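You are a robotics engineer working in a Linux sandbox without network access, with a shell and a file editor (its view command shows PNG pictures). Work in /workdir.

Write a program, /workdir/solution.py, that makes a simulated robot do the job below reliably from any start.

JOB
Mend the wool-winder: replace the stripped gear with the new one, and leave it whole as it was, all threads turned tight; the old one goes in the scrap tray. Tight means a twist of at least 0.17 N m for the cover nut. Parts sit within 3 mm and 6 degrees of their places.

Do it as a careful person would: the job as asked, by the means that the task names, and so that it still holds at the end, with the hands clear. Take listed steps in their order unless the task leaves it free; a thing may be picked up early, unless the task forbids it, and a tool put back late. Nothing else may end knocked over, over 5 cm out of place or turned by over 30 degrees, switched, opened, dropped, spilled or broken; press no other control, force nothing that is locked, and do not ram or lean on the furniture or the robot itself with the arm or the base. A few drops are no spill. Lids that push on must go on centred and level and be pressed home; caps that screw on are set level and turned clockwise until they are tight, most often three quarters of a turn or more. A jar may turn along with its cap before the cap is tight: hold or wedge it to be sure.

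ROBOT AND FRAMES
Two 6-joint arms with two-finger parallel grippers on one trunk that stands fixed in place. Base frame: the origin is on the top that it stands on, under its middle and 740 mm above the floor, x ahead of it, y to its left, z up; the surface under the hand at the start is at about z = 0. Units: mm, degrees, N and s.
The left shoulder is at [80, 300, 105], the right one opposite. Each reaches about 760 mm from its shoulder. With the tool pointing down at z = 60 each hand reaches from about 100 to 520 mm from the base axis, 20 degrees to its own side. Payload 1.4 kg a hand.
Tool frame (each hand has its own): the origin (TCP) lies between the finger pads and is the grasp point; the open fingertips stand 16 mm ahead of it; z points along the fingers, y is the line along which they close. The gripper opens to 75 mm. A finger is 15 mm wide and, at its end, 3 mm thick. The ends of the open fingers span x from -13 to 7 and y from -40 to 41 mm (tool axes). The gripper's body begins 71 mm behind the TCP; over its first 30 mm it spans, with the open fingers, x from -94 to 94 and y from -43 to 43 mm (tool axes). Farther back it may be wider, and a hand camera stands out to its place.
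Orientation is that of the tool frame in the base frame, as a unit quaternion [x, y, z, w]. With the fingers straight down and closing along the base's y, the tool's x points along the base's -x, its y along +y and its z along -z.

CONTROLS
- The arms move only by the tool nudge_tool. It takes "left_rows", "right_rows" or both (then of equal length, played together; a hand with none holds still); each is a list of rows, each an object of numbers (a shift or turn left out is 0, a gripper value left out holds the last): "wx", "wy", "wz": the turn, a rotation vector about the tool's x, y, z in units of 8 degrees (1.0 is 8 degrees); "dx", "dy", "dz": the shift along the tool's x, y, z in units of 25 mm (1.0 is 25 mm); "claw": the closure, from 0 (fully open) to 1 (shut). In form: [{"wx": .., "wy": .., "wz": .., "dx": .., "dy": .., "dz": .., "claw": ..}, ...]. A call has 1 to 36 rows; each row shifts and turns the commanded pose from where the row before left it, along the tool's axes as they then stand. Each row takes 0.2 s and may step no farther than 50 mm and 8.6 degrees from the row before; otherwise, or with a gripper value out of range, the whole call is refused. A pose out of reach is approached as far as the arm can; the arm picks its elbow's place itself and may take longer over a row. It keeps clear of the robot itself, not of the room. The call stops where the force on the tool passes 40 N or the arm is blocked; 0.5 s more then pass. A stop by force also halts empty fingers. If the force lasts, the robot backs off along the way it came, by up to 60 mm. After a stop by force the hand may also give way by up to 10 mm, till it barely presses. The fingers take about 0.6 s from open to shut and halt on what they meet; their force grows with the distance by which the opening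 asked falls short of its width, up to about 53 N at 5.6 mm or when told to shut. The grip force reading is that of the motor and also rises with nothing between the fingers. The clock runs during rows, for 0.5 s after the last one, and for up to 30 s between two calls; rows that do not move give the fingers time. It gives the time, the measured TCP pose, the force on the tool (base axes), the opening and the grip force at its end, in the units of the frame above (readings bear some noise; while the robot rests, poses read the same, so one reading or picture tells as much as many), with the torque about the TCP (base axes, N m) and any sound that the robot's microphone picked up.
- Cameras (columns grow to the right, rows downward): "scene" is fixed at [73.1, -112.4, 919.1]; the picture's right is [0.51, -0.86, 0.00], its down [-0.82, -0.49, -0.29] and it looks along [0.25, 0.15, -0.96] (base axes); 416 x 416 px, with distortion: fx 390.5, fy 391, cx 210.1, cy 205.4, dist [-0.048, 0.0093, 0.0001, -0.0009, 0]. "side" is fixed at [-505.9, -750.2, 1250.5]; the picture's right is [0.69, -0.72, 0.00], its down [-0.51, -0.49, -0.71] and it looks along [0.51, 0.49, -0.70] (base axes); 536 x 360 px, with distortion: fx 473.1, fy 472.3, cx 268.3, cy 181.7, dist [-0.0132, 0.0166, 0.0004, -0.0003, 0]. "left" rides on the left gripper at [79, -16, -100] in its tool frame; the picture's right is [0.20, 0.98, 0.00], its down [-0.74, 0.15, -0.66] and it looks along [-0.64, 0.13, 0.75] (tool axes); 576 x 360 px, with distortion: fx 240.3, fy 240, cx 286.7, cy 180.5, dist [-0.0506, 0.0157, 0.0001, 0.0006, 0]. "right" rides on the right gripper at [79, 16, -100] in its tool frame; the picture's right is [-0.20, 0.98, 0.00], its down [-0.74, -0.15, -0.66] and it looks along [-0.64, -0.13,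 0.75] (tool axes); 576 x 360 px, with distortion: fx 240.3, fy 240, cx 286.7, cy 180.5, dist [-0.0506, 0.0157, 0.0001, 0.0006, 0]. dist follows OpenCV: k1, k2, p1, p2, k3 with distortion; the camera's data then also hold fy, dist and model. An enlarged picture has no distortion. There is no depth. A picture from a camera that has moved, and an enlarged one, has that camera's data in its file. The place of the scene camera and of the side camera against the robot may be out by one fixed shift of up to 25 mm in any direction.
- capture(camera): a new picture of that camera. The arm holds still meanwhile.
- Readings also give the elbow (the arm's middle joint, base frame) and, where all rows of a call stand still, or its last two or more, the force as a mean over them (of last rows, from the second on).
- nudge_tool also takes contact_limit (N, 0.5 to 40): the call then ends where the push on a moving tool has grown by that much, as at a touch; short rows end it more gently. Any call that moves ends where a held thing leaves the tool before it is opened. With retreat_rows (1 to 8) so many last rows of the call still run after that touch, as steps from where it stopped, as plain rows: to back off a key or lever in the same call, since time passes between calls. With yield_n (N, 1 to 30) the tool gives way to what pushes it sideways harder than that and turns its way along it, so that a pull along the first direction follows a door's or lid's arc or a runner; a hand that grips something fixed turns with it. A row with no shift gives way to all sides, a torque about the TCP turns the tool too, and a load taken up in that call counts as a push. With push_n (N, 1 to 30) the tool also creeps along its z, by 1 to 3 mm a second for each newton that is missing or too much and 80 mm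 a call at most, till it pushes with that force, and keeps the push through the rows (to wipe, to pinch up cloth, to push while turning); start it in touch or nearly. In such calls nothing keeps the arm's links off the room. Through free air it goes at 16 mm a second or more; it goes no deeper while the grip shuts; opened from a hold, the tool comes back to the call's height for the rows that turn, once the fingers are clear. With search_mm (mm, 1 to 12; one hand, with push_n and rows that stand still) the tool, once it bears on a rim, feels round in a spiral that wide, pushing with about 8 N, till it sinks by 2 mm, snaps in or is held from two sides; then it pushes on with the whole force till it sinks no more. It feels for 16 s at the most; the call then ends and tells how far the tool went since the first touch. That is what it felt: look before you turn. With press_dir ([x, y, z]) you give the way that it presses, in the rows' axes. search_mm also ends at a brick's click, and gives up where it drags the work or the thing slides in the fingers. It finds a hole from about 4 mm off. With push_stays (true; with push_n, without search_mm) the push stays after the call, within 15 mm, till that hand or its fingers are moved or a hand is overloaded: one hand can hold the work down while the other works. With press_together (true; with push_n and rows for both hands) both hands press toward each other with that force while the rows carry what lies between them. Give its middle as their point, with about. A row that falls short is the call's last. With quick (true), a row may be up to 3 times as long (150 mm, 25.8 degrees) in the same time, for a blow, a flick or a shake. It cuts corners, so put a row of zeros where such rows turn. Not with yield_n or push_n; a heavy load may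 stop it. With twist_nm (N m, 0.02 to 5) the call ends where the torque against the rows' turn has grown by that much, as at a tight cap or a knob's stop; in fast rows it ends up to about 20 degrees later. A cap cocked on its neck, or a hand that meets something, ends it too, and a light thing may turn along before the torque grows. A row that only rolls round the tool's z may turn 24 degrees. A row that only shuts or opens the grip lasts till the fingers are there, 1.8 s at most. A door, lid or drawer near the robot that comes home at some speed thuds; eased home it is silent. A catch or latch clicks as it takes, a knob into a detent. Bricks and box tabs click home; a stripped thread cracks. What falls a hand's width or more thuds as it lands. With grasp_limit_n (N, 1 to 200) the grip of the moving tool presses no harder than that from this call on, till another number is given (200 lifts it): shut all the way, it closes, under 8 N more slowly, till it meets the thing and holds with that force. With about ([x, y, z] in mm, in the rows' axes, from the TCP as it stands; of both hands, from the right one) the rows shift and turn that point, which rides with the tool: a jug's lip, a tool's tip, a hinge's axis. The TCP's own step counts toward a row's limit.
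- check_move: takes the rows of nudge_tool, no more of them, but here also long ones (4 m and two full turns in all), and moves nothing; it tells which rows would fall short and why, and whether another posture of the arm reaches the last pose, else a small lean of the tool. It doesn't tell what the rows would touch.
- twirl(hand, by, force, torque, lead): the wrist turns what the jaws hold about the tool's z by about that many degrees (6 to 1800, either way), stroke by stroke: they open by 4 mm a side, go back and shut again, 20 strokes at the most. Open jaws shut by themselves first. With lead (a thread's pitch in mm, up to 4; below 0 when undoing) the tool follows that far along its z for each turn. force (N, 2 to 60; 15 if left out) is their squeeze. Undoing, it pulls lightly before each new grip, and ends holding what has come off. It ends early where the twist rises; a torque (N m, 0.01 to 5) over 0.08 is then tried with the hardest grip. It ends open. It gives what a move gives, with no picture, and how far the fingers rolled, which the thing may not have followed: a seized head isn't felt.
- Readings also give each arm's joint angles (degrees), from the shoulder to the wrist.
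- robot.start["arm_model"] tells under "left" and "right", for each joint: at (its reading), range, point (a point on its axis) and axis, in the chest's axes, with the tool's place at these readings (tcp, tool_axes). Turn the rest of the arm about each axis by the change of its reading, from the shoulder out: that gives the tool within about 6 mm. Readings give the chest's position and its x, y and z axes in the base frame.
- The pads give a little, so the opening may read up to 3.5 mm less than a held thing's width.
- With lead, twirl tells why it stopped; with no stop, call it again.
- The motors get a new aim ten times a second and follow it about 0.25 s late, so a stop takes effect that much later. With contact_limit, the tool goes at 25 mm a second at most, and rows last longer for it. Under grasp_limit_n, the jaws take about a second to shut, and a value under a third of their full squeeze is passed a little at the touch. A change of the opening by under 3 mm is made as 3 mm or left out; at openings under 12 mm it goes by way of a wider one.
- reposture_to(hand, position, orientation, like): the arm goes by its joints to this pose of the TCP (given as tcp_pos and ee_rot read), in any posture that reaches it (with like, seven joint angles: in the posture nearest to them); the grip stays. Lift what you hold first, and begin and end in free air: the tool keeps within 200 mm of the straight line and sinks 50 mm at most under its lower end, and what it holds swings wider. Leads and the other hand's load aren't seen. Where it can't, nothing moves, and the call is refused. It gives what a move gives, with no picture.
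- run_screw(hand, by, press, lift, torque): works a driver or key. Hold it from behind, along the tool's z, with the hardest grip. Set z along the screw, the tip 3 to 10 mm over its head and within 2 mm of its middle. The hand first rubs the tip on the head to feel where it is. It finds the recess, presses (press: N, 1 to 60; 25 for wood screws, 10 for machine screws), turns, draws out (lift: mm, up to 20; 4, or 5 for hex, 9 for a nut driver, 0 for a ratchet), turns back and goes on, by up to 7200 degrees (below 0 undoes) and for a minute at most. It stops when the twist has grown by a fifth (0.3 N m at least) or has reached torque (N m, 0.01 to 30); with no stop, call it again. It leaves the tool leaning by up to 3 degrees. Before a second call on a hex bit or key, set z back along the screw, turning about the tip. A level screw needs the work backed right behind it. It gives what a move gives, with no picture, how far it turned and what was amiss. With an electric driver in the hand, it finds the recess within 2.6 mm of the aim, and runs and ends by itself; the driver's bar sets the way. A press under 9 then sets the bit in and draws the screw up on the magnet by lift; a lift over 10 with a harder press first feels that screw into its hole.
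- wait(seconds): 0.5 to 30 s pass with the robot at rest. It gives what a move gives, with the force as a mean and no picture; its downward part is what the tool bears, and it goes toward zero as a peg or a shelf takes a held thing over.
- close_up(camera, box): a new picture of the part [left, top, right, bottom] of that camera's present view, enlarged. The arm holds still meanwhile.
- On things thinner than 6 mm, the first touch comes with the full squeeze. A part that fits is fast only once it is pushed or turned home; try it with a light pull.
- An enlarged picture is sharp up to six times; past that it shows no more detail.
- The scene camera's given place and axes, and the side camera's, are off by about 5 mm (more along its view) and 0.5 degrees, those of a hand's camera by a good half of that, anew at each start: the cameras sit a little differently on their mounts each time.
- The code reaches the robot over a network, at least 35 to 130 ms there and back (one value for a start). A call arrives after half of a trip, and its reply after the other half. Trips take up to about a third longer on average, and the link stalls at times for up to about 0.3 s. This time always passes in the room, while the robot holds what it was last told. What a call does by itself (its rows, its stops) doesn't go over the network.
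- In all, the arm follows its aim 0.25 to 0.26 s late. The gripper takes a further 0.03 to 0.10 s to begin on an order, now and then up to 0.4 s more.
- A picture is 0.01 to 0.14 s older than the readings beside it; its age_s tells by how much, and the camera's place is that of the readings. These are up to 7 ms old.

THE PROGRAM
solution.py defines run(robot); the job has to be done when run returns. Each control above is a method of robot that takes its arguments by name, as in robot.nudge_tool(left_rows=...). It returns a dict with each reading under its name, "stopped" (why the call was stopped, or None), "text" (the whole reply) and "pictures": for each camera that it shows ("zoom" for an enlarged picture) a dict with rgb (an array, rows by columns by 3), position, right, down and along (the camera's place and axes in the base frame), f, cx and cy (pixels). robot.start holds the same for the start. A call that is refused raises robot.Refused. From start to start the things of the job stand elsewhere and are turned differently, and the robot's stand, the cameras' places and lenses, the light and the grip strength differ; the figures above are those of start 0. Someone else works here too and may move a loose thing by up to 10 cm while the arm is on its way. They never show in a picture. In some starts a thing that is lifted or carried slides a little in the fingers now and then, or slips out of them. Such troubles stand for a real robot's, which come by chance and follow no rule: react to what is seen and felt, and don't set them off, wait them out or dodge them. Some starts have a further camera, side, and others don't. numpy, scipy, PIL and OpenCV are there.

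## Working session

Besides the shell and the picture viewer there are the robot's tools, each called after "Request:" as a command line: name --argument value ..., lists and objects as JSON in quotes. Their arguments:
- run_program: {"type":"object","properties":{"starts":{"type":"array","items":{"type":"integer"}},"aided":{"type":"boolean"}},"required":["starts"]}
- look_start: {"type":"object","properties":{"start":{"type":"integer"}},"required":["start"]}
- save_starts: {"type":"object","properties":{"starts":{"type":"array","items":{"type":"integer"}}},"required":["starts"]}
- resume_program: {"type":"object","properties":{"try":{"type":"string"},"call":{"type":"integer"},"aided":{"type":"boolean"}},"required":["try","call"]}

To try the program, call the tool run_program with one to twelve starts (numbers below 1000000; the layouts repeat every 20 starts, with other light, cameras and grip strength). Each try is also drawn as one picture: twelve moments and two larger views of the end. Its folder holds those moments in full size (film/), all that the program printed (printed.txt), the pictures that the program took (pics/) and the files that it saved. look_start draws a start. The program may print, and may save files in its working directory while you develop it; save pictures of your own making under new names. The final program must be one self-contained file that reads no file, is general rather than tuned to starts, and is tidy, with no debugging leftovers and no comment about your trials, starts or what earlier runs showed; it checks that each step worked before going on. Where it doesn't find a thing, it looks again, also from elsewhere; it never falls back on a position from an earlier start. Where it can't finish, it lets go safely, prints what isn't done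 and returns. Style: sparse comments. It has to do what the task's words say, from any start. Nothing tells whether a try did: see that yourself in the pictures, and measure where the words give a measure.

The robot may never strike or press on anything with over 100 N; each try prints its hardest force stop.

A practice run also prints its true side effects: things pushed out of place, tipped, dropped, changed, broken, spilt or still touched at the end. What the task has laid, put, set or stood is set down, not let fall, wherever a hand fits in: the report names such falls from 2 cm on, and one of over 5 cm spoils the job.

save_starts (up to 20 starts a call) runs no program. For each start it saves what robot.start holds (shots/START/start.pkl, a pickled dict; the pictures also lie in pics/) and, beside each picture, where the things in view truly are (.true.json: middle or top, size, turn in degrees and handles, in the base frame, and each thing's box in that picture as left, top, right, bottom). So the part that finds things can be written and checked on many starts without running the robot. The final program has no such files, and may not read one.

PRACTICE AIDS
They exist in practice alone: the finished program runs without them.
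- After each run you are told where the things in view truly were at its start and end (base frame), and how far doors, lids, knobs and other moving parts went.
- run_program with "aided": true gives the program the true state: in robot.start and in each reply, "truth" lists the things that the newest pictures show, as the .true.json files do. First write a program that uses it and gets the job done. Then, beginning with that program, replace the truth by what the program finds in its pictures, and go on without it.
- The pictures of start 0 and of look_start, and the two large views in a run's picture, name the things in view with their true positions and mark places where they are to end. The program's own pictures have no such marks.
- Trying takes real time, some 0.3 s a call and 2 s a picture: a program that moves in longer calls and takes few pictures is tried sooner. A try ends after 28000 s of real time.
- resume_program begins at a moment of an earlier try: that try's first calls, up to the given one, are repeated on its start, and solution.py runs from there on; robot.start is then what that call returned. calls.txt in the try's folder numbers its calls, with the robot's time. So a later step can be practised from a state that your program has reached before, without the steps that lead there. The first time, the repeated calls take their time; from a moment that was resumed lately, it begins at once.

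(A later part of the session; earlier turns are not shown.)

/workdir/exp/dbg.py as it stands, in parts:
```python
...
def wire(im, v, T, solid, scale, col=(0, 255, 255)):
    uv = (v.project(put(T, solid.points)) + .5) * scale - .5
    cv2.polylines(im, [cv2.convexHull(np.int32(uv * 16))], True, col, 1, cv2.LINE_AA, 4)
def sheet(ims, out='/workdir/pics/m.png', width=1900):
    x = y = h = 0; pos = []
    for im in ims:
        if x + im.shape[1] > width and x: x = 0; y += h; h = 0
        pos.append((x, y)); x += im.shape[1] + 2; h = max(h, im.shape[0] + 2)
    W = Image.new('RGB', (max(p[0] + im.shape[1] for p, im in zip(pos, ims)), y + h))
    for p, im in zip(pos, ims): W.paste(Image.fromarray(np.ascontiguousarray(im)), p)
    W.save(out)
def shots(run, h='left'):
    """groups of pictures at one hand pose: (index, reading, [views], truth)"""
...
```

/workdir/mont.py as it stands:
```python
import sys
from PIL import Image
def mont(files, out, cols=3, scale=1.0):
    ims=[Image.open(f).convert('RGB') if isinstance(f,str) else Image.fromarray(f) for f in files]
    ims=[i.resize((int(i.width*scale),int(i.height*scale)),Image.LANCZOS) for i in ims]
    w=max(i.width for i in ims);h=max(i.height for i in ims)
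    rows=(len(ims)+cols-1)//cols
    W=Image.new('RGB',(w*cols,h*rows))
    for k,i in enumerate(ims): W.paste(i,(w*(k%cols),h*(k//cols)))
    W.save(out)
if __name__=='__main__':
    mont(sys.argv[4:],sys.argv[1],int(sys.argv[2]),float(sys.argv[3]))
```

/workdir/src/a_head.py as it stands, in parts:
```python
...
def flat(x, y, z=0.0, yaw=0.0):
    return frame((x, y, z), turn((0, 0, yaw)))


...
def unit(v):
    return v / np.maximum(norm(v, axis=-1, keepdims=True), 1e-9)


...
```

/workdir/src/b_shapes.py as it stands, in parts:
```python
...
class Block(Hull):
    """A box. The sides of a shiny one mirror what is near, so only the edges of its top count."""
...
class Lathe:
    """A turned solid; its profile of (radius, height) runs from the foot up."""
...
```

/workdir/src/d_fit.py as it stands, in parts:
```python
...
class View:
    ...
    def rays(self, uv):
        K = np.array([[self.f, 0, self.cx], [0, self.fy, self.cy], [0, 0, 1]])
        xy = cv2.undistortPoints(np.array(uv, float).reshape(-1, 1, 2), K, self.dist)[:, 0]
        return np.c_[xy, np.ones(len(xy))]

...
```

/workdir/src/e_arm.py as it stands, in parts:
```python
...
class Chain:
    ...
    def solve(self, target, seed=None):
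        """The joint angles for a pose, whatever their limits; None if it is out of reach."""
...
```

View /workdir/start0/pics/000_scene.png

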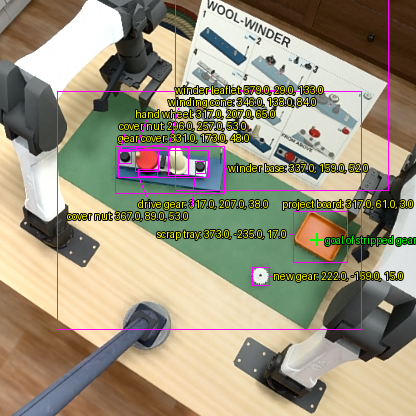

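```bash
cd /workdir && python3 -c "
import json,glob
for f in sorted(glob.glob('shots/0/pics/*scene*.true.json')):
    for t in json.load(open(f)) if isinstance(json.load(open(f)),list) else json.load(open(f)).get('things',[]): print(t)
"; ls shots/0/pics; cat runs/004_start0/calls.txt | cut -c1-150 | head -80
```

```text
{'name': 'winder base', 'centre': [337.0, 159.0, 52.0], 'size': [260.0, 85.0, 91.0], 'yaw': -67.0, 'tilt': 0, 'foot_top_z': [6.0, 97.0], 'box': [115, 146, 224, 193]}
{'name': 'gear cover', 'centre': [331.0, 173.0, 48.0], 'size': [214.0, 40.0, 19.0], 'yaw': -67.0, 'tilt': 0, 'foot_top_z': [39.0, 58.0], 'box': [118, 150, 208, 177]}
{'name': 'drive gear', 'centre': [317.0, 207.0, 38.0], 'size': [53.0, 53.0, 36.0], 'yaw': -67.0, 'tilt': 0, 'foot_top_z': [20.0, 56.0], 'box': [138, 169, 157, 176]}
{'name': 'new gear', 'centre': [222.0, -159.0, 15.0], 'size': [35.0, 35.0, 18.0], 'yaw': -103.0, 'tilt': 0, 'foot_top_z': [6.0, 24.0], 'box': [252, 267, 269, 285]}
{'name': 'cover nut', 'centre': [296.0, 257.0, 53.0], 'size': [25.0, 25.0, 18.0], 'yaw': -67.0, 'tilt': 0, 'foot_top_z': [44.0, 62.0], 'box': [119, 151, 131, 163]}
{'name': 'cover nut', 'centre': [367.0, 89.0, 53.0], 'size': [25.0, 25.0, 18.0], 'yaw': -67.0, 'tilt': 0, 'foot_top_z': [44.0, 62.0], 'box': [195, 161, 205, 173]}
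{'name': 'hand wheel', 'centre': [317.0, 207.0, 65.0], 'size': [54.0, 54.0, 38.0], 'yaw': -67.0, 'tilt': 0, 'foot_top_z': [46.0, 84.0], 'box': [135, 149, 158, 171]}
{'name': 'winding cone', 'centre': [346.0, 138.0, 84.0], 'size': [50.0, 48.0, 76.0], 'yaw': -56.0, 'tilt': 0, 'foot_top_z': [46.0, 122.0], 'box': [168, 147, 188, 175]}
{'name': 'stripped gear', 'centre': [334.0, 166.0, 29.0], 'size': [35.0, 35.0, 18.0], 'yaw': -60.0, 'tilt': 0, 'foot_top_z': [20.0, 38.0]}
{'name': 'scrap', 'top': [373.0, -235.0, 10.0], 'size': [94.0, 79.0], 'yaw': -91.0}
{'name': 'scrap tray', 'centre': [373.0, -235.0, 17.0], 'size': [100.0, 85.0, 22.0], 'yaw': -91.0, 'tilt': 0, 'foot_top_z': [6.0, 28.0], 'box': [293, 211, 347, 262]}
{'name': 'project board', 'centre': [317.0, 61.0, 3.0], 'size': [740.0, 280.0, 6.0], 'yaw': -91.0, 'tilt': 0, 'foot_top_z': [0.0, 6.0], 'box': [57, 91, 361, 329]}
{'name': 'winder leaflet', 'centre': [579.0, 29.0, 133.0], 'size': [420.0, 193.0, 265.0], 'yaw': -91.0, 'tilt': 0, 'foot_top_z': [0.0, 265.0], 'box': [175, -7, 388, 190]}
000_left.json
000_left.png
000_left.true.json
000_right.json
000_right.png
000_right.true.json
000_scene.json
000_scene.png
000_scene.true.json
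000_side.json
000_side.png
000_side.true.json
1 1.6 s nudge_tool
2 3.4 s nudge_tool
3 3.4 s capture
4 5.2 s nudge_tool
5 6.0 s nudge_tool
6 6.0 s capture
7 7.2 s nudge_tool
8 7.3 s capture
9 7.3 s capture
10 8.3 s nudge_tool
11 8.4 s capture
12 9.3 s nudge_tool
13 9.4 s capture
14 10.4 s nudge_tool
15 10.4 s capture
16 11.4 s nudge_tool
17 11.5 s capture
18 12.4 s nudge_tool
19 12.5 s capture
20 13.5 s nudge_tool
21 13.5 s capture
22 14.5 s nudge_tool
23 14.6 s capture
24 15.8 s nudge_tool
25 15.8 s capture
26 15.9 s capture
27 16.0 s close_up
28 16.0 s capture
29 17.9 s nudge_tool
30 19.3 s nudge_tool
31 20.3 s nudge_tool
32 20.4 s capture
33 21.4 s nudge_tool
34 22.8 s nudge_tool
35 22.8 s capture
36 23.8 s nudge_tool
37 27.4 s nudge_tool
38 27.4 s capture
39 27.5 s capture
40 27.6 s close_up
41 27.6 s capture
42 27.7 s close_up
43 30.9 s nudge_tool
44 31.0 s capture
45 32.5 s nudge_tool
46 32.5 s capture
47 33.5 s nudge_tool
48 33.6 s capture
49 34.5 s nudge_tool
50 34.6 s capture
51 35.6 s nudge_tool
52 35.6 s capture
53 36.6 s nudge_tool
54 36.7 s capture
55 37.6 s nudge_tool
56 37.7 s capture
57 39.1 s nudge_tool
58 39.1 s capture
59 39.2 s capture
60 39.3 s close_up
61 39.5 s capture
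```

```bash
cd /workdir && cat exp/vis0.py; cat /tmp/f.py; python3 mont.py pics/m.png 5 0.9 shots/{0,1,2,3,4,5,6,7,8,9,10,11,12,13,14,15,16,17,18,19}/pics/*scene.png
```

```text
import pickle, sys
import cv2, numpy as np
from scipy.spatial.transform import Rotation as Rot
from PIL import Image
def frame(p=(0,0,0), R=None):
    T=np.eye(4); T[:3,3]=p
    if R is not None: T[:3,:3]=R
    return T
def rz(a): return Rot.from_euler('z',a,degrees=True).as_matrix()
def put(T,P): return P@T[:3,:3].T+T[:3,3]
inv=np.linalg.inv
class View:
    def __init__(s,pic):
        s.rgb=pic['rgb']; s.f=pic['f']; s.fy=pic.get('fy',s.f); s.cx=pic['cx']; s.cy=pic['cy']
        s.dist=np.array(pic.get('dist',np.zeros(5)),float)
        R=Rot.from_matrix(np.c_[pic['right'],pic['down'],pic['along']]).as_matrix()
        s.T=frame(pic['position'],R)
    def project(s,P):
        x,y=P[...,0]/P[...,2],P[...,1]/P[...,2]
        k1,k2,p1,p2,k3=s.dist; r=x*x+y*y; g=1+r*(k1+r*(k2+r*k3))
        return np.stack([s.cx+s.f*(x*g+2*p1*x*y+p2*(r+2*x*x)), s.cy+s.fy*(y*g+p1*(r+2*y*y)+2*p2*x*y)],-1)
def boxedges(c,s):
    c=np.array(c,float);h=np.array(s)/2;out=[]
    for a in range(3):
        for i in(-1,1):
            for j in(-1,1):
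                p=np.zeros(3);p[(a+1)%3]=i;p[(a+2)%3]=j;q=p.copy();p[a]=-1;q[a]=1
                out.append(np.linspace(c+p*h,c+q*h,20))
    return out
def circle(x,y,z,r):
    a=np.linspace(0,2*np.pi,50);return np.c_[x+r*np.cos(a),y+r*np.sin(a),np.full(50,z)]
def draw(v,Tco,lines,scale=2):
    im=cv2.resize(v.rgb,None,fx=scale,fy=scale,interpolation=cv2.INTER_CUBIC)
    for l in lines:
        uv=(v.project(put(Tco,l))+.5)*scale-.5
        cv2.polylines(im,[np.int32(uv*16)],False,(255,0,255),1,cv2.LINE_AA,4)
    return im
if __name__=='__main__':
    L=pickle.load(open('runs/003_start0/log.pkl','rb'))
    W=frame([337,159,0],rz(-67))
    lines=boxedges((0,0,13),(260,85,14))+boxedges((-15,0,41.5),(214,40,5))+[circle(-52,0,60,27),circle(23,0,46,25),circle(-106,0,62,12),circle(76,0,62,12)]
    ims=[]
    for i,c in [(i,'left') for i,l in enumerate(L) if l['name']=='capture'][2:]:
        v=View(L[i]['rep']['pictures'][c]); ims.append(draw(v,inv(v.T)@W,lines,1.5))
    Image.fromarray(np.hstack(ims)).save('pics/m.png')
exec(open('/workdir/exp/dbg.py').read())
def at(sol,T): return [(s,T) for s in sol]
sol=at(BASE,np.eye(4))+at(COVER,flat(-15,0,39.4))+at(NUT,flat(-106,0,44.4))+at(NUT,flat(76,0,44.4))+at(WHEEL,flat(-52,0,46.4))+at(CONE,flat(23,0,46.4))
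class A: pass
for run in('007_start0','007_start5','007_start11'):
    st=pickle.load(open(f'runs/{run}/log.pkl','rb'))[0]['rep']; S=shots(run)
    a=A(); a.slot=0; a.chain=Chain(st['arm_model']['left'],np.array(st['chest position'])); B=Belief()
    nom=inv(tool_of(st))@View(st['pictures']['left']).T
    f=Fit([View(st['pictures']['left'])],fingertips(74.9),inv(nom),[3,3,3,.3,.3,.3],(),(0,0,10)); 
    f2=Fit([v for s in S[:8] for v in s[2][1:]],fingertips(74.9),inv(nom),[3,3,3,.3,.3,.3],(),(0,0,10)); a.camera_seat=inv(f2.T)
    print(run,'seat',inv(f.T)[:3,3],inv(f2.T)[:3,3],f.match)
    t=[t for t in st['truth'] if t['name']=='winder base'][0]; B.set_winder(flat(*t['centre'][:2],0,t['yaw'])); G=[]
    for k,(i,r,views,tr) in enumerate(S[:18]):
        a.read=views[0].T@inv(nom); a.q=a.chain.solve(a.read); 
        assert np.abs(a.q-np.array(r['left_joint angles'])[JOINTS]).max()<.5
        cam=B.tool(a,a.read,a.q)@B.seat(a); scr=[(s,inv(B.seat(a))) for s in finger_solids(74.9)]
        c=put(inv(B.winder()),a.read[:3,3])*(1,1,0)+(0,0,50)
        f=Fit(views[:1],sol,inv(cam)@B.winder(),[10,10,10,5,5,5] if k==0 else [3,3,3,1,1,1],scr,c,(16,8,3,1.2) if k==0 else(5,2))
        f=Fit(views,sol,f.T,[3,3,3,1,1,1],scr,c,(2,1))
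        g=B.update(a,f,c); G.append(g)
        if k<4: print('  ',k,g)
    print('  later gaps rms',np.sqrt((np.array(G)[4:]**2).mean(0)),'max',np.abs(G[4:]).max(0),'\n  x',B.x[:18],B.x[36:],t['centre'],t['yaw'])
```

View /workdir/pics/m.png

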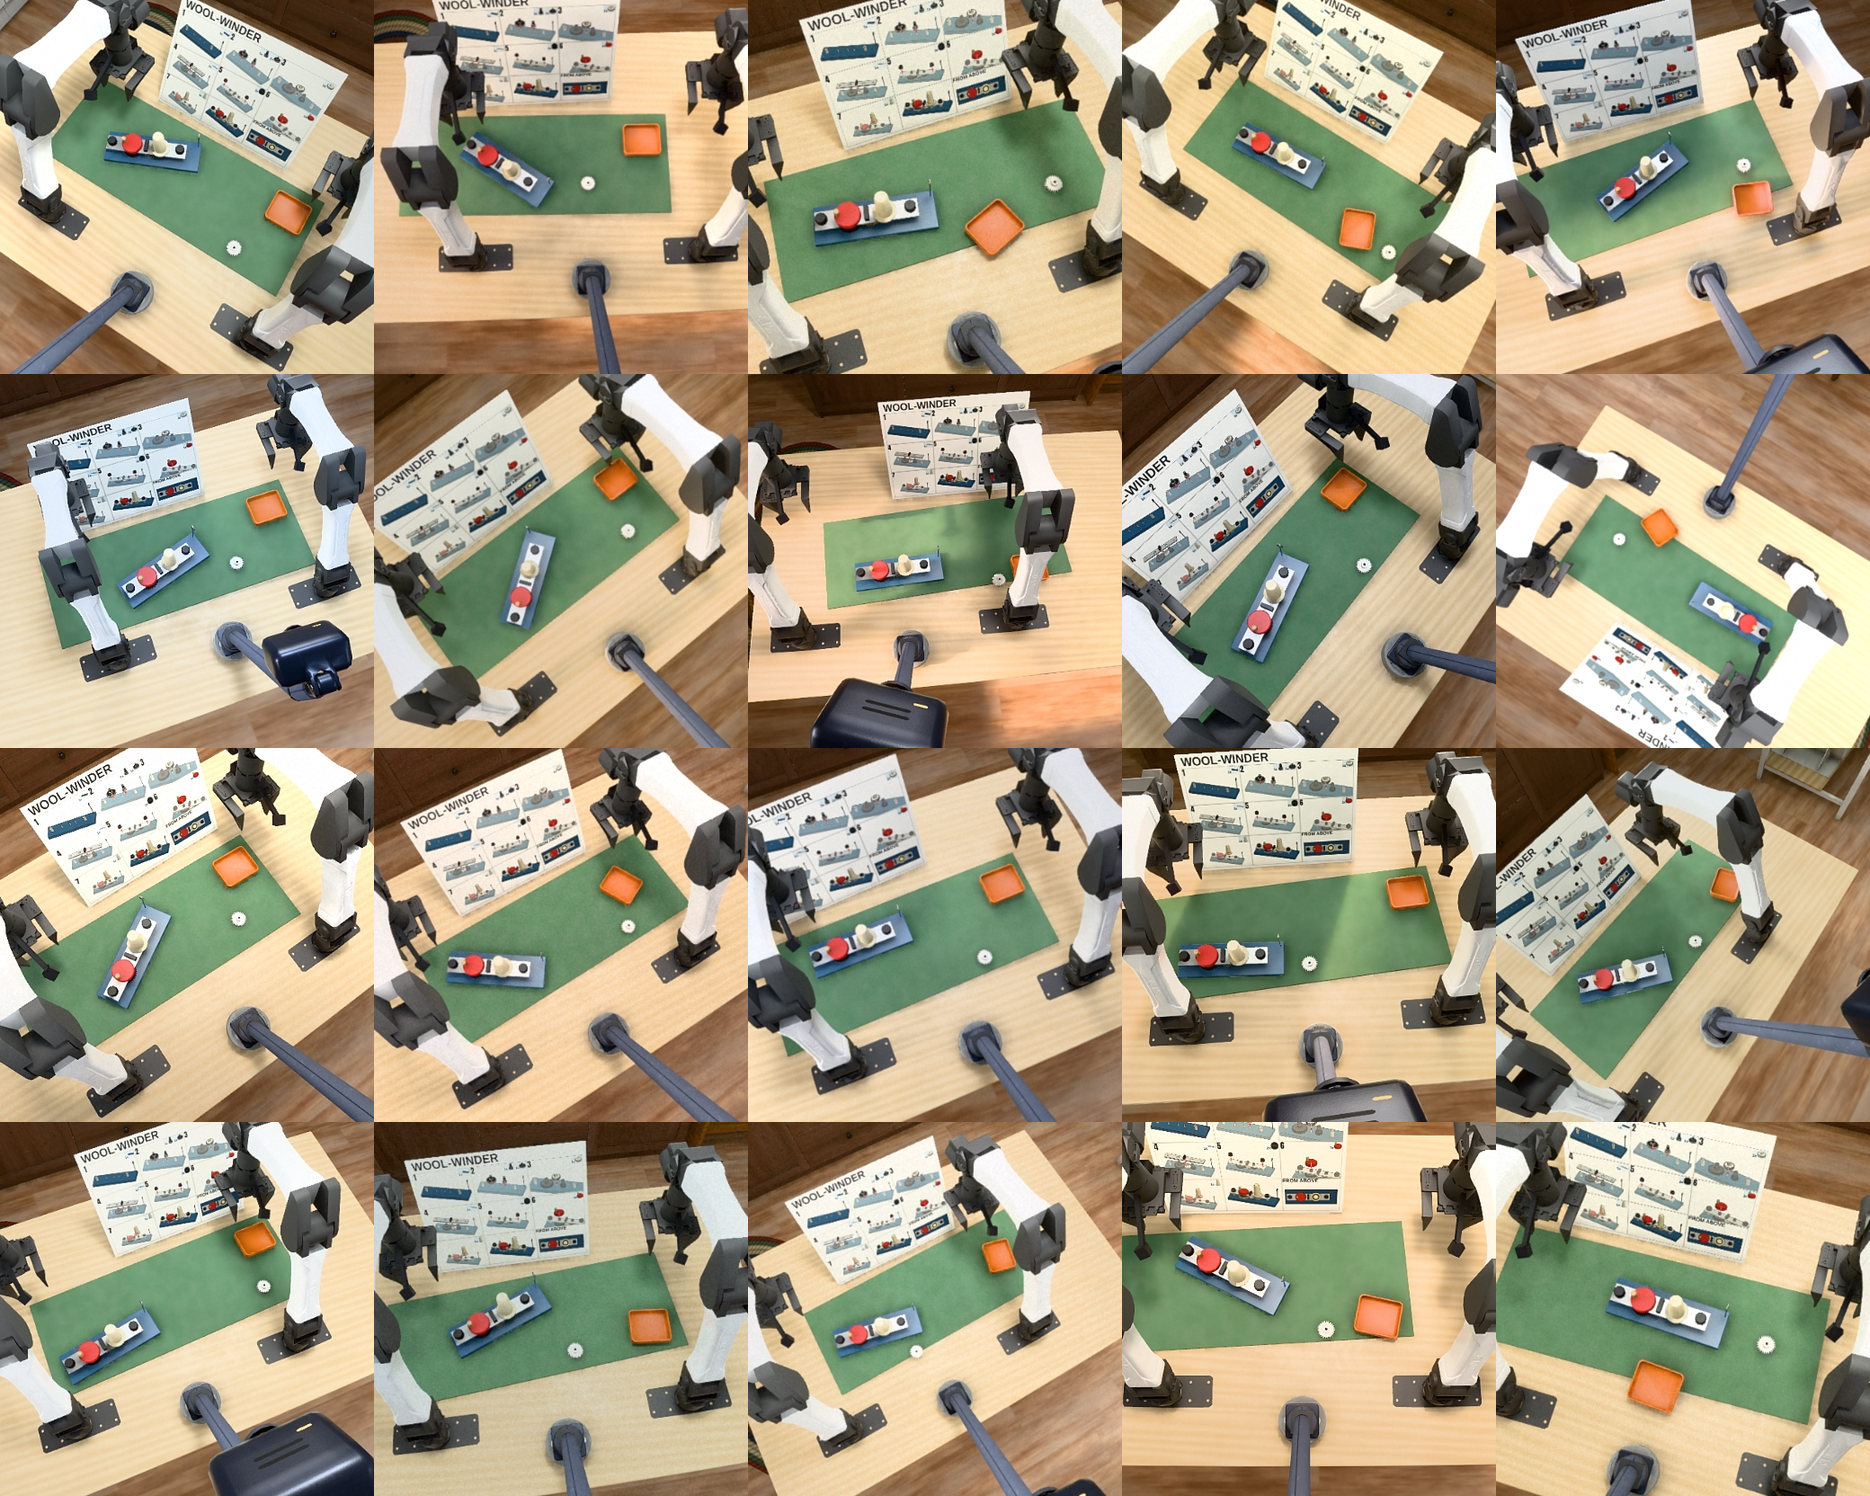

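```bash
cd /workdir && cat exp/e2.py exp/e3.py; cat runs/004_start0/printed.txt | cut -c1-200 | tail -50; cat runs/005_start0/printed.txt | cut -c1-300 | tail -40; ls runs/004_start0/pics | head -12; df -h /workdir | tail -1; python3 -c "import cloudpickle" ; python3 -c "import dill"
```

```text
def run(robot):
    b = Bot(robot); h = 'left'
    W = lambda x, y, z: np.array([337 + 0.391 * x + 0.9205 * y, 159 - 0.9205 * x + 0.391 * y, z])
    R = down(23)
    b.go(h, [340, 280, 160], R)
    b.go(h, W(23, 0, 150), R)
    b.call('capture', camera=h)
    b.go(h, W(23, 0, 95), R, step=10)
    b.go(h, W(23, 0, 95), R, step=10)
    b.call('capture', camera=h)
    b.grip(h, 0)
    b.call('capture', camera=h)
    b.tell('cone', 'base')
    p, _ = b.pose(h)
    for k in range(1, 8):
        r = b.call('nudge_tool', left_rows=[dict(dz=-0.06)] * 2); print(r['left_tcp_pos'], r['left_force'], r['left_grip_width'], r['stopped'])
        b.tell('cone', 'base')
    b.go(h, p + [0, 0, 45], R, step=10)
    b.call('capture', camera=h)
    b.zoom(h, W(23, 0, 56), 70)
    b.tell('cone', 'base', 'spindle')
    b.go(h, [240, 60, p[2] + 45], R)
    b.go(h, [240, 60, p[2] - 36], R)
    r = b.go(h, [240, 60, p[2] - 46], R, step=2, contact_limit=4); print(r['text'][:200])
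    b.tell('cone')
    b.grip(h, 60)
    b.go(h, [240, 60, 130], R)
    b.tell('cone')
    # wheel
    R = down(-67)
    b.grip(h, 75)
    b.go(h, W(-52, 0, 130), R)
    b.call('capture', camera=h)
    b.zoom(h, W(-52, 0, 56), 100)
    b.zoom(h, W(23, 0, 50), 70)
    b.go(h, W(-52, 0, 64), R, step=10, contact_limit=8)
    b.call('capture', camera=h)
    b.grip(h, 0)
    b.call('capture', camera=h)
    p, _ = b.pose(h)
    for k in range(1, 6):
        r = b.call('nudge_tool', left_rows=[dict(dz=-0.06)] * 2); print(r['left_tcp_pos'], r['left_force'], r['left_grip_width'], r['stopped'])
        b.tell('wheel', 'base')
    b.go(h, p + [0, 0, 45], R, step=10)
    b.call('capture', camera=h)
    b.zoom(h, W(-52, 0, 56), 70)
    b.tell('wheel', 'base', 'drive')
    b.save()
def run(robot):
    b = Bot(robot); h = 'left'
    b.call('wait', seconds=0.5)
    W = lambda x, y, z: np.array([337 + 0.391 * x + 0.9205 * y, 159 - 0.9205 * x + 0.391 * y, z])
    R = down(-67)
    b.go(h, [215, 240, 110], R)
    b.go(h, [215, 240, 30], R)
    b.go(h, [215, 240, 15], R, step=2, contact_limit=4)
    b.tell('wheel')
    b.grip(h, 75)
    b.go(h, [215, 240, 110], R)
    b.tell('wheel')
    for x, park, yaw in ((-106, [215, 320], 0), (76, [290, 20], -20)):
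        R = down(yaw)
        b.grip(h, 45)
        b.go(h, W(x, -1.5, 110), R)
        b.call('capture', camera=h)
        b.go(h, W(x, -1.5, 80), R)
        b.zoom(h, W(x, 0, 53), 70)
        b.go(h, W(x, -1.5, 63), R, step=5, contact_limit=8)
        b.call('capture', camera=h)
        for k in range(5):
            r = b.call('twirl', hand=h, by=-360, force=40, lead=-1.5)
            print([l for l in r['text'].split('\n') if not l.startswith(('right', 'chest'))], r['stopped'], LOG[-1]['dt'])
            b.tell('nut', 'base')
            if r[h + '_grasp_force'] > 5: break
        b.call('capture', camera=h)
        b.grip(h, 0)
        p, R = b.pose(h)
        b.go(h, p + [0, 0, 40], R, step=5)
        b.call('capture', camera=h)
        b.tell('nut', 'base')
        b.go(h, park + [110], R)
        b.go(h, park + [32], R)
        b.go(h, park + [15], R, step=2, contact_limit=4)
        b.grip(h, 45)
        b.go(h, park + [110], R)
    b.save()
[346.5, 137.8, 108.0] [-0.3, -0.2, -0.1] 30.0 None
   truth winder base [337.0, 159.0, 52.0] -67.0 0 [6.0, 97.0]
   truth winding cone [345.0, 140.0, 97.0] -57.0 1 [59.0, 136.0]
[346.1, 138.2, 111.3] [-0.6, 0.4, -0.9] 30.0 None
   truth winder base [337.0, 159.0, 52.0] -67.0 0 [6.0, 97.0]
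   truth winding cone [345.0, 141.0, 101.0] -57.0 1 [62.0, 139.0]
[346.0, 137.7, 114.6] [-0.7, -0.5, -1.0] 30.0 None
   truth winder base [337.0, 159.0, 52.0] -67.0 0 [6.0, 97.0]
   truth winding cone [345.0, 140.0, 104.0] -57.0 1 [65.0, 143.0]
go left [346.3 137.4 139.4] err [-0.2  0.  -0.1] [ 0.14 -0.09 -0.16] F [-0.1, 0.7, -0.6] None dt 2.1
   truth winder base [337.0, 159.0, 52.0] -67.0 0 [6.0, 97.0]
   truth spindle gear [346.0, 139.0, 38.0] -56.0 0 [20.0, 56.0]
   truth winding cone [345.0, 140.0, 129.0] -57.0 1 [90.0, 168.0]
go left [240.   60.  139.4] err [0.4 0.3 2.8] [0.07 0.25 0.07] F [1.8, -2.5, 0.4] None dt 3.6
go left [240.   60.   58.4] err [ 1.1 -0.4 -0.8] [-0.25  0.07  0.32] F [0.4, -0.7, -0.3] None dt 2.6
go left [240.   60.   48.4] err [ 0.6 -0.4  8.5] [-0.25  0.07  0.18] F [-0.3, 0.3, -0.3] stopped in row 2 (left hand): the force on the tool changed by as much as was asked; the commanded pose now lie
time_s: 20.3
left_tcp_pos: [240.6, 59.6, 56.9]
left_ee_rot: [-0.201, 0.98, -0.002, -0.001]
left_force: [-0.3, 0.3, -0.3]
left_wrist_torque: [0.01, 0.0, -0.01]
left_grip_width: 30.0
left_grasp_force: 5
   truth winding cone [242.0, 64.0, 45.0] -56.0 2 [6.0, 84.0]
grip 60 -> 60.0 0.0 [-1.1, 1.3, -0.4] [241.1, 58.6, 56.9] None
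go left [240  60 130] err [-1.4  0.1 -2. ] [ 0.07 -0.34 -0.04] F [0.7, -0.6, 0.7] None dt 1.7
   truth winding cone [243.0, 63.0, 44.0] -56.0 0 [6.0, 82.0]
grip 75 -> 74.9 0.0 [1.2, -0.2, -0.5] [238.5, 60.5, 128.5] None
go left [316.7 206.9 130. ] err [ 0.  -0.7  1.1] [0.44 0.26 0.  ] F [0.7, -0.1, 0.9] None dt 4.1
go left [316.7 206.9  64. ] err [-0.6 -0.5  0.1] [-0.22 -0.13 -0.16] F [2.3, -0.6, -0.4] None dt 3.2
grip 0 -> 52.8 52.5 [0.9, -0.8, 0.6] [314.6, 206.4, 64.3] None
[314.8, 206.8, 65.7] [-0.9, -0.3, -3.5] 52.8 None
   truth winder base [337.0, 160.0, 52.0] -67.0 0 [6.0, 97.0]
   truth hand wheel [317.0, 208.0, 66.0] -67.0 0 [47.0, 85.0]
[314.4, 206.4, 66.7] [-3.5, 2.3, -13.4] 52.8 None
   truth winder base [337.0, 159.0, 52.0] -67.0 0 [6.0, 97.0]
   truth hand wheel [318.0, 208.0, 66.0] -67.0 1 [47.0, 86.0]
[314.4, 205.7, 68.6] [0.0, 0.4, -12.4] 52.8 None
   truth winder base [338.0, 159.0, 53.0] -67.0 1 [6.0, 100.0]
   truth hand wheel [318.0, 207.0, 68.0] -67.0 1 [49.0, 87.0]
[315.7, 205.5, 71.8] [-2.6, 1.2, -14.3] 52.8 None
   truth winder base [338.0, 158.0, 55.0] -67.0 2 [6.0, 105.0]
   truth hand wheel [319.0, 207.0, 71.0] -67.0 1 [52.0, 91.0]
[315.8, 205.0, 74.3] [0.6, 1.1, -13.0] 52.8 None
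   truth winder base [339.0, 158.0, 57.0] -67.0 2 [6.0, 108.0]
   truth hand wheel [319.0, 206.0, 73.0] -67.0 1 [54.0, 93.0]
go left [314.6 206.4 109.3] err [0.4 1.2 4.2] [ 0.13 -0.22 -0.16] F [0.8, -0.9, -1.6] None dt 3.2
   truth winder base [338.0, 160.0, 52.0] -67.0 0 [6.0, 97.0]
   truth drive gear [318.0, 207.0, 38.0] -67.0 0 [20.0, 56.0]
   truth hand wheel [318.0, 209.0, 114.0] -67.0 1 [94.0, 133.0]
['time_s: 108.5', 'left_tcp_pos: [300.2, 255.7, 65.9]', 'left_ee_rot: [0.002, 1.0, -0.002, -0.001]', 'left_force: [-0.6, 0.7, -0.1]', 'left_mean force: [-0.27, 0.17, -0.22]', 'left_wrist_torque: [-0.01, 0.0, 0.04]', 'left_grip_width: 37.6', 'left_grasp_force: 0.0', 'left_joint angles: [8.8, 5.1, 0.0
   truth winder base [340.0, 160.0, 52.0] -68.0 0 [6.0, 97.0]
   truth cover nut [300.0, 259.0, 54.0] -76.0 0 [45.0, 63.0]
   truth cover nut [368.0, 90.0, 53.0] -68.0 0 [44.0, 62.0]
['time_s: 143.5', 'left_tcp_pos: [299.2, 256.1, 71.3]', 'left_ee_rot: [0.006, 1.0, -0.006, 0.005]', 'left_force: [0.3, 0.6, -0.8]', 'left_mean force: [0.11, 0.15, 0.08]', 'left_wrist_torque: [-0.05, -0.04, 0.01]', 'left_grip_width: 36.5', 'left_grasp_force: 0.1', 'left_joint angles: [8.5, 3.9, 0.0, 
   truth winder base [340.0, 160.0, 52.0] -68.0 0 [6.0, 97.0]
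   truth cover nut [300.0, 259.0, 55.0] -78.0 0 [46.0, 64.0]
   truth cover nut [368.0, 90.0, 53.0] -68.0 0 [44.0, 62.0]
['time_s: 186.0', 'left_tcp_pos: [296.2, 257.3, 79.2]', 'left_ee_rot: [0.531, 0.848, -0.005, -0.007]', 'left_force: [-0.5, -0.6, 2.9]', 'left_mean force: [-1.27, 0.07, 2.94]', 'left_wrist_torque: [-0.01, 0.01, 0.0]', 'left_grip_width: 0.0', 'left_grasp_force: 40.7', 'left_joint angles: [17.6, 1.0, 0
   truth winder base [340.0, 160.0, 52.0] -68.0 0 [6.0, 97.0]
   truth cover nut [300.0, 259.0, 56.0] -154.0 0 [47.0, 65.0]
   truth cover nut [368.0, 90.0, 53.0] -68.0 0 [44.0, 62.0]
grip 0 -> 0.0 40.4 [-0.9, -0.1, 3.3] [296.2, 257.3, 79.2] None
go left [296.2 257.3 119.2] err [ 1.8 -0.3 -0.9] [-0.15 -0.45  0.  ] F [-0.4, -0.4, -0.2] None dt 3.0
   truth winder base [340.0, 160.0, 52.0] -68.0 0 [6.0, 97.0]
   truth cover nut [300.0, 259.0, 56.0] -154.0 0 [47.0, 65.0]
   truth cover nut [368.0, 90.0, 53.0] -68.0 0 [44.0, 62.0]
go left [215 320 110] err [ 0.  -0.6 -0.2] [-0.16 -0.04  0.2 ] F [0.6, -0.6, -0.1] None dt 1.6
go left [215 320  32] err [-0.7  0.7  0.8] [-0.16 -0.04  0.1 ] F [1.2, 0.5, 0.2] None dt 1.3
go left [215 320  15] err [-0.6  0.3  6.3] [ 0.06  0.1  -0.06] F [0.1, -0.5, 0.6] stopped in row 8 (left hand): the force on the tool changed by as much as was asked; the commanded pose now lies on the row's line, as far along as the tool got dt 2.1
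grip 45 -> 44.5 0.1 [0.5, -0.9, 2.6] [214.0, 319.3, 21.5] None
go left [215 320 110] err [ 0.4 -0.1  0.4] [-0.04  0.16  0.  ] F [-0.9, 1.0, -1.4] None dt 1.6
grip 45 -> 44.5 0.0 [0.1, 0.1, -1.1] [215.5, 319.9, 110.3] None
go left [365.3  88.5 110. ] err [0.3 0.1 0.3] [ 0.17 -0.38 -0.28] F [-1.8, 1.5, -1.1] None dt 3.0
go left [365.3  88.5  80. ] err [-0.7 -0.4 -0.6] [ 0.45 -0.08  0.19] F [1.2, -0.7, 0.6] None dt 1.3
go left [365.3  88.5  63. ] err [-0.5  0.8  1.7] [-0.09  0.13 -0.04] F [0.5, -0.3, 0.9] None dt 1.6
['time_s: 256.4', 'left_tcp_pos: [357.6, 97.0, 61.4]', 'left_ee_rot: [0.68, 0.733, -0.01, -0.027]', 'left_force: [1.6, -1.3, 1.7]', 'left_mean force: [1.03, -0.64, 2.21]', 'left_wrist_torque: [-0.01, -0.01, -0.02]', 'left_grip_width: 0.0', 'left_grasp_force: 24.2', 'left_joint angles: [39.0, 30.1, 0
   truth winder base [367.0, 144.0, 52.0] -94.0 0 [6.0, 97.0]
   truth cover nut [375.0, 250.0, 56.0] -180.0 0 [47.0, 65.0]
   truth cover nut [361.0, 68.0, 53.0] -65.0 0 [44.0, 62.0]
grip 0 -> 0.0 24.1 [1.2, -0.9, 1.3] [357.6, 97.0, 61.4] None
go left [357.6  97.  101.4] err [ 2.4 -2.1 -1.2] [-0.39 -0.42 -0.07] F [-0.8, -0.5, -0.4] None dt 4.7
   truth winder base [367.0, 144.0, 52.0] -94.0 0 [6.0, 97.0]
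   truth cover nut [375.0, 250.0, 56.0] -180.0 0 [47.0, 65.0]
   truth cover nut [361.0, 68.0, 53.0] -65.0 0 [44.0, 62.0]
go left [290  20 110] err [0.6 0.7 0.8] [-0.16 -0.33 -0.32] F [-1.1, 0.5, -0.3] None dt 3.0
go left [290  20  32] err [-0.1 -0.9 -0.2] [-0.01  0.32  0.  ] F [0.1, -0.2, 0.3] None dt 2.0
go left [290  20  15] err [-1.5  0.8  8.3] [0.07 0.41 0.16] F [-0.6, 0.6, 0.2] stopped in row 7 (left hand): the force on the tool changed by as much as was asked; the commanded pose now lies on the row's line, as far along as the tool got dt 2.8
grip 45 -> 44.8 0.1 [-2.1, 1.0, 2.0] [283.6, 20.9, 24.4] None
go left [290  20 110] err [ 1.9 -1.2 -2.6] [-0.45 -0.99  0.  ] F [-0.6, 1.4, -0.5] None dt 3.9
000_left.json
000_left.png
000_right.json
000_right.png
000_scene.json
000_scene.png
000_side.json
000_side.png
003_left.json
003_left.png
007_left.json
007_left.png
/dev/vda        252G  1.8G   80G   3% /Traceback (most recent call last):
  File "<string>", line 1, in <module>
    import cloudpickle
ModuleNotFoundError: No module named 'cloudpickle'
Traceback (most recent call last):
  File "<string>", line 1, in <module>
    import dill
ModuleNotFoundError: No module named 'dill'
```

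```bash
cd /workdir && python3 - <<'E'
import pickle,numpy as np
L=pickle.load(open('runs/004_start0/log.pkl','rb'))
st=L[0]['rep']; print(st.keys()); print(st['arm_model']['left']); print(st['arm_model']['right'])
for l in L:
    if l['name']=='nudge_tool': r=l['rep']
print({k:v for k,v in r.items() if k not in('truth','pictures')})
z=[l for l in L if l['name']=='close_up'][-1]; p=z['rep']['pictures']['zoom']; print(z['kw'],{k:v for k,v in p.items() if k!='rgb'},p['rgb'].shape, z['rep'].keys())
E
cat runs/004_start0/pics/060_zoom.json
```

```text
dict_keys(['stopped', 'text', 'time_s', 'left_tcp_pos', 'left_ee_rot', 'left_force', 'left_wrist_torque', 'left_grip_width', 'left_grasp_force', 'left_joint angles', 'left_elbow', 'right_tcp_pos', 'right_ee_rot', 'right_force', 'right_wrist_torque', 'right_grip_width', 'right_grasp_force', 'right_joint angles', 'right_elbow', 'chest position', 'chest axes', 'truth', 'pictures', 'arm_model'])
{'at': [0.22, 24.8, 0.01, 73.49, 81.52, 89.86, 0.38], 'range': [[-148.0, 173.0], [-88.0, 118.0], [0.0, 0.0], [2.0, 175.0], [-88.0, 88.0], [2.0, 178.0], [-118.0, 118.0]], 'point': [[60.0, 300.0, -40.9], [80.0, 299.9, 0.0], [80.0, 299.9, 0.0], [190.7, 299.5, 239.7], [441.8, 298.5, 263.7], [481.6, 298.4, 189.9], [442.2, 298.5, 154.4]], 'axis': [[0.0, 0.0, -1.0], [0.0038, 1.0, 0.0], [0.0, 0.0, 0.0], [0.0038, 1.0, 0.0], [0.0038, 1.0, 0.0], [1.0, -0.0038, 0.0034], [-0.0034, 0.0025, 1.0]], 'slides': [False, False, False, False, False, False, False], 'tcp': [398.6, 298.0, 23.3], 'tool_axes': [[-1.0, -0.0029, -0.0034], [-0.0029, 1.0, -0.0025], [0.0034, -0.0025, -1.0]]}
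{'at': [0.27, 24.92, 0.0, 72.77, 82.43, 89.8, 0.37], 'range': [[-148.0, 173.0], [-88.0, 118.0], [0.0, 0.0], [2.0, 175.0], [-88.0, 88.0], [2.0, 178.0], [-118.0, 118.0]], 'point': [[60.0, -300.0, -40.9], [80.0, -299.9, 0.0], [80.0, -299.9, 0.0], [191.2, -299.4, 239.5], [442.1, -298.2, 266.1], [481.4, -298.0, 192.0], [441.8, -298.1, 156.8]], 'axis': [[0.0, 0.0, 1.0], [-0.0047, 1.0, 0.0], [0.0, 0.0, 0.0], [-0.0047, 1.0, 0.0], [-0.0047, 1.0, 0.0], [-1.0, -0.0047, 0.0022], [-0.0023, 0.0036, -1.0]], 'slides': [False, False, False, False, False, False, False], 'tcp': [397.5, -297.6, 25.9], 'tool_axes': [[-1.0, 0.0017, 0.0023], [0.0018, 1.0, 0.0035], [-0.0023, 0.0036, -1.0]]}
{'stopped': None, 'text': "time_s: 39.1\nleft_tcp_pos: [315.0, 207.6, 113.5]\nleft_ee_rot: [0.553, 0.833, 0.002, 0.001]\nleft_force: [0.8, -0.9, -1.6]\nleft_wrist_torque: [-0.01, -0.02, 0.02]\nleft_grip_width: 52.8\nleft_grasp_force: 53.1\nleft_joint angles: [26.1, 6.5, 0.0, 100.3, 73.0, 90.2, -41.0]\nleft_elbow: [104.8, 278.0, 367.0]\nright_tcp_pos: [397.6, -297.4, 130.9]\nright_ee_rot: [0.001, 1.0, 0.002, -0.001]\nright_force: [-0.6, -0.6, 0.4]\nright_wrist_torque: [0.02, -0.01, 0.03]\nright_grip_width: 74.9\nright_grasp_force: 0.0\nright_joint angles: [0.3, 24.9, 0.0, 72.8, 82.4, 89.8, 0.4]\nright_elbow: [191.0, -299.1, 343.9]\nleft joints allow a turn about the tool's z of: [70.0, -170.0]\nchest position: [0.1, -0.0, 105.0]\nchest axes: [[1.0, 0.0, 0.0], [0.0, 1.0, 0.0], [0.0, 0.0, 1.0]]\nheard: pop", 'time_s': 39.1, 'left_tcp_pos': [315.0, 207.6, 113.5], 'left_ee_rot': [0.553, 0.833, 0.002, 0.001], 'left_force': [0.8, -0.9, -1.6], 'left_wrist_torque': [-0.01, -0.02, 0.02], 'left_grip_width': 52.8, 'left_grasp_force': 53.1, 'left_joint angles': [26.1, 6.5, 0.0, 100.3, 73.0, 90.2, -41.0], 'left_elbow': [104.8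, 278.0, 367.0], 'right_tcp_pos': [397.6, -297.4, 130.9], 'right_ee_rot': [0.001, 1.0, 0.002, -0.001], 'right_force': [-0.6, -0.6, 0.4], 'right_wrist_torque': [0.02, -0.01, 0.03], 'right_grip_width': 74.9, 'right_grasp_force': 0.0, 'right_joint angles': [0.3, 24.9, 0.0, 72.8, 82.4, 89.8, 0.4], 'right_elbow': [191.0, -299.1, 343.9], "left joints allow a turn about the tool's z of": [70.0, -170.0], 'chest position': [0.1, -0.0, 105.0], 'chest axes': [[1.0, 0.0, 0.0], [0.0, 1.0, 0.0], [0.0, 0.0, 1.0]], 'heard': 'pop'}
{'camera': 'left', 'box': [236, 91, 333, 152]} {'position': array([270.3, 274.6, 214.3]), 'right': array([0.8244, 0.5659, 0.0056]), 'down': array([ 0.4233, -0.6231,  0.6577]), 'along': array([ 0.3756, -0.5399, -0.7533]), 'f': 1391.0, 'cx': 301.1, 'cy': 523.6, 'age_s': 0.035} (358, 576, 3) dict_keys(['stopped', 'text', '5.79 times; it has an f, cx and cy of its own', 'truth', 'pictures'])cat: runs/004_start0/pics/060_zoom.json: No such file or directory
```

```bash
cd /workdir && cat > /tmp/g.py <<'E'
exec(open('/workdir/exp/dbg.py').read())
ims=[]
for run,ks in(('007_start0',(0,2,6,15,16,17)),('007_start5',(2,16,17))):
    S=shots(run)
    for k in ks: 
        v=S[k][2]; ims.append(v[-1].rgb)
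sheet(ims)
E
python3 /tmp/g.py
```

```text
(no output)
```

View /workdir/pics/m.png

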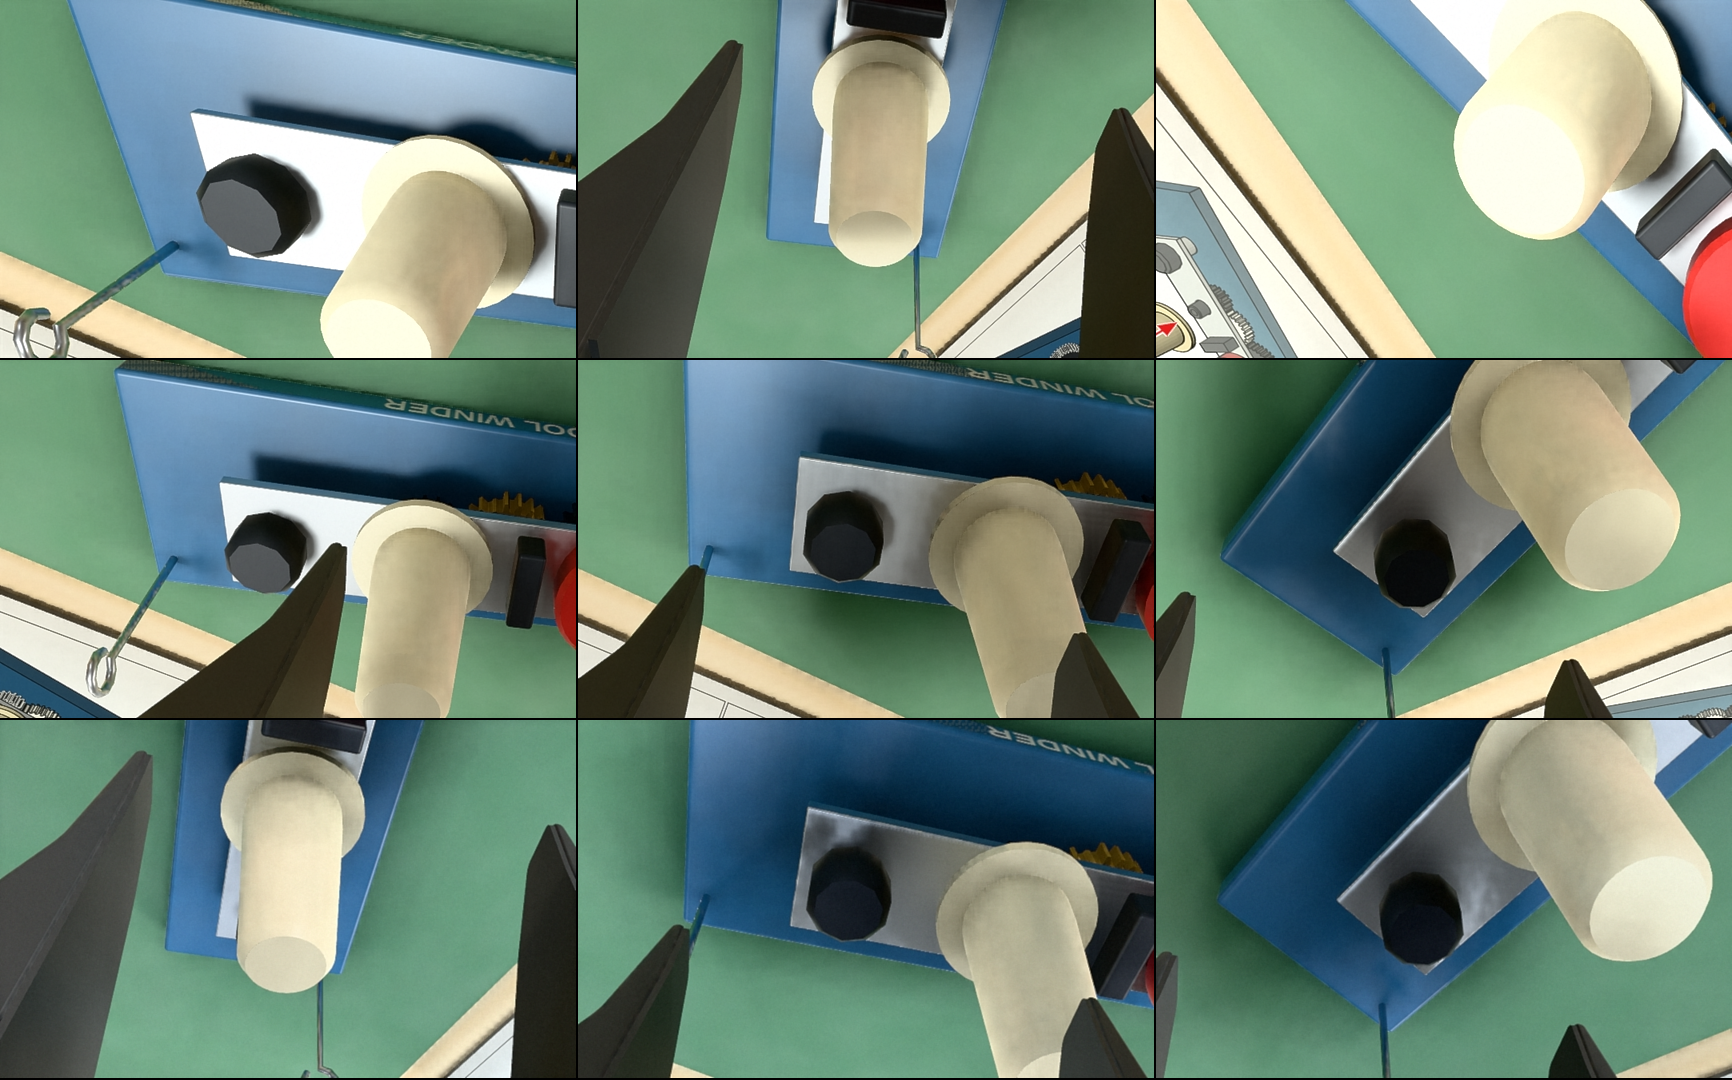

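```bash
cd /workdir && cat > /tmp/g.py <<'E'
exec(open('/workdir/exp/dbg.py').read())
def at(sol,T): return [(s,T) for s in sol]
sol=at(BASE,np.eye(4))+at(COVER,flat(-15,0,39.4))+at(NUT,flat(-106,0,44.4))+at(NUT,flat(76,0,44.4))+at(WHEEL,flat(-52,0,46.4))+at(CONE,flat(23,0,46.4))
S=shots('007_start0'); W=flat(337,159,0,-67); F={}
for k in (0,1,2,6,15,16,17):
    v=S[k][2]; f=Fit(v[:1],sol,inv(v[0].T)@W,[10,10,10,5,5,5],(),(0,0,50),(16,8,3,1.2)); F[k]=Fit(v,sol,f.T,[3,3,3,1,1,1],(),(0,0,50),(2,1)); print(k,F[k].match)
def tri(obs):
    A=np.zeros((3,3));b=np.zeros(3)
    for k,j,uv in obs:
        C=inv(F[k].T); d=unit(C[:3,:3]@S[k][2][j].rays([uv])[0]); M=np.eye(3)-np.outer(d,d); A+=M;b+=M@C[:3,3]
    return np.linalg.solve(A,b)
print('foot',tri([(0,-1,(176,245)),(15,-1,(174,201)),(16,-1,(131,191)),(17,-1,(231,291))]))
print('ring',tri([(0,-1,(41,338)),(15,-1,(101,312))]))
GUIDE=[Lathe([(1.8,20),(1.8,82)],None,at=(121,30)),Block((119,21.5,80),(123,38.5,97),None)]
KN=Lathe([(5.5,60.4),(5.5,84)],None,at=(-52-18,0))
ims=[]
for k,j in((0,-1),(15,-1),(0,1),(1,1),(2,1),(6,1)):
    v=S[k][2][j]; im=v.rgb.copy()
    for s in GUIDE+[KN]: wire(im,v,F[k].T,s,1,(255,0,255))
    ims.append(im)
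sheet(ims)
E
python3 /tmp/g.py
```

```text
0 0.8167543249307261
1 0.8144823623126117
2 0.8363290793343793
6 0.8212160294291256
15 0.7453034875060641
16 0.7560222054232085
17 0.8424970410058367
foot [121.73  30.67  21.23]
ring [122.08  29.55  88.9 ]
```

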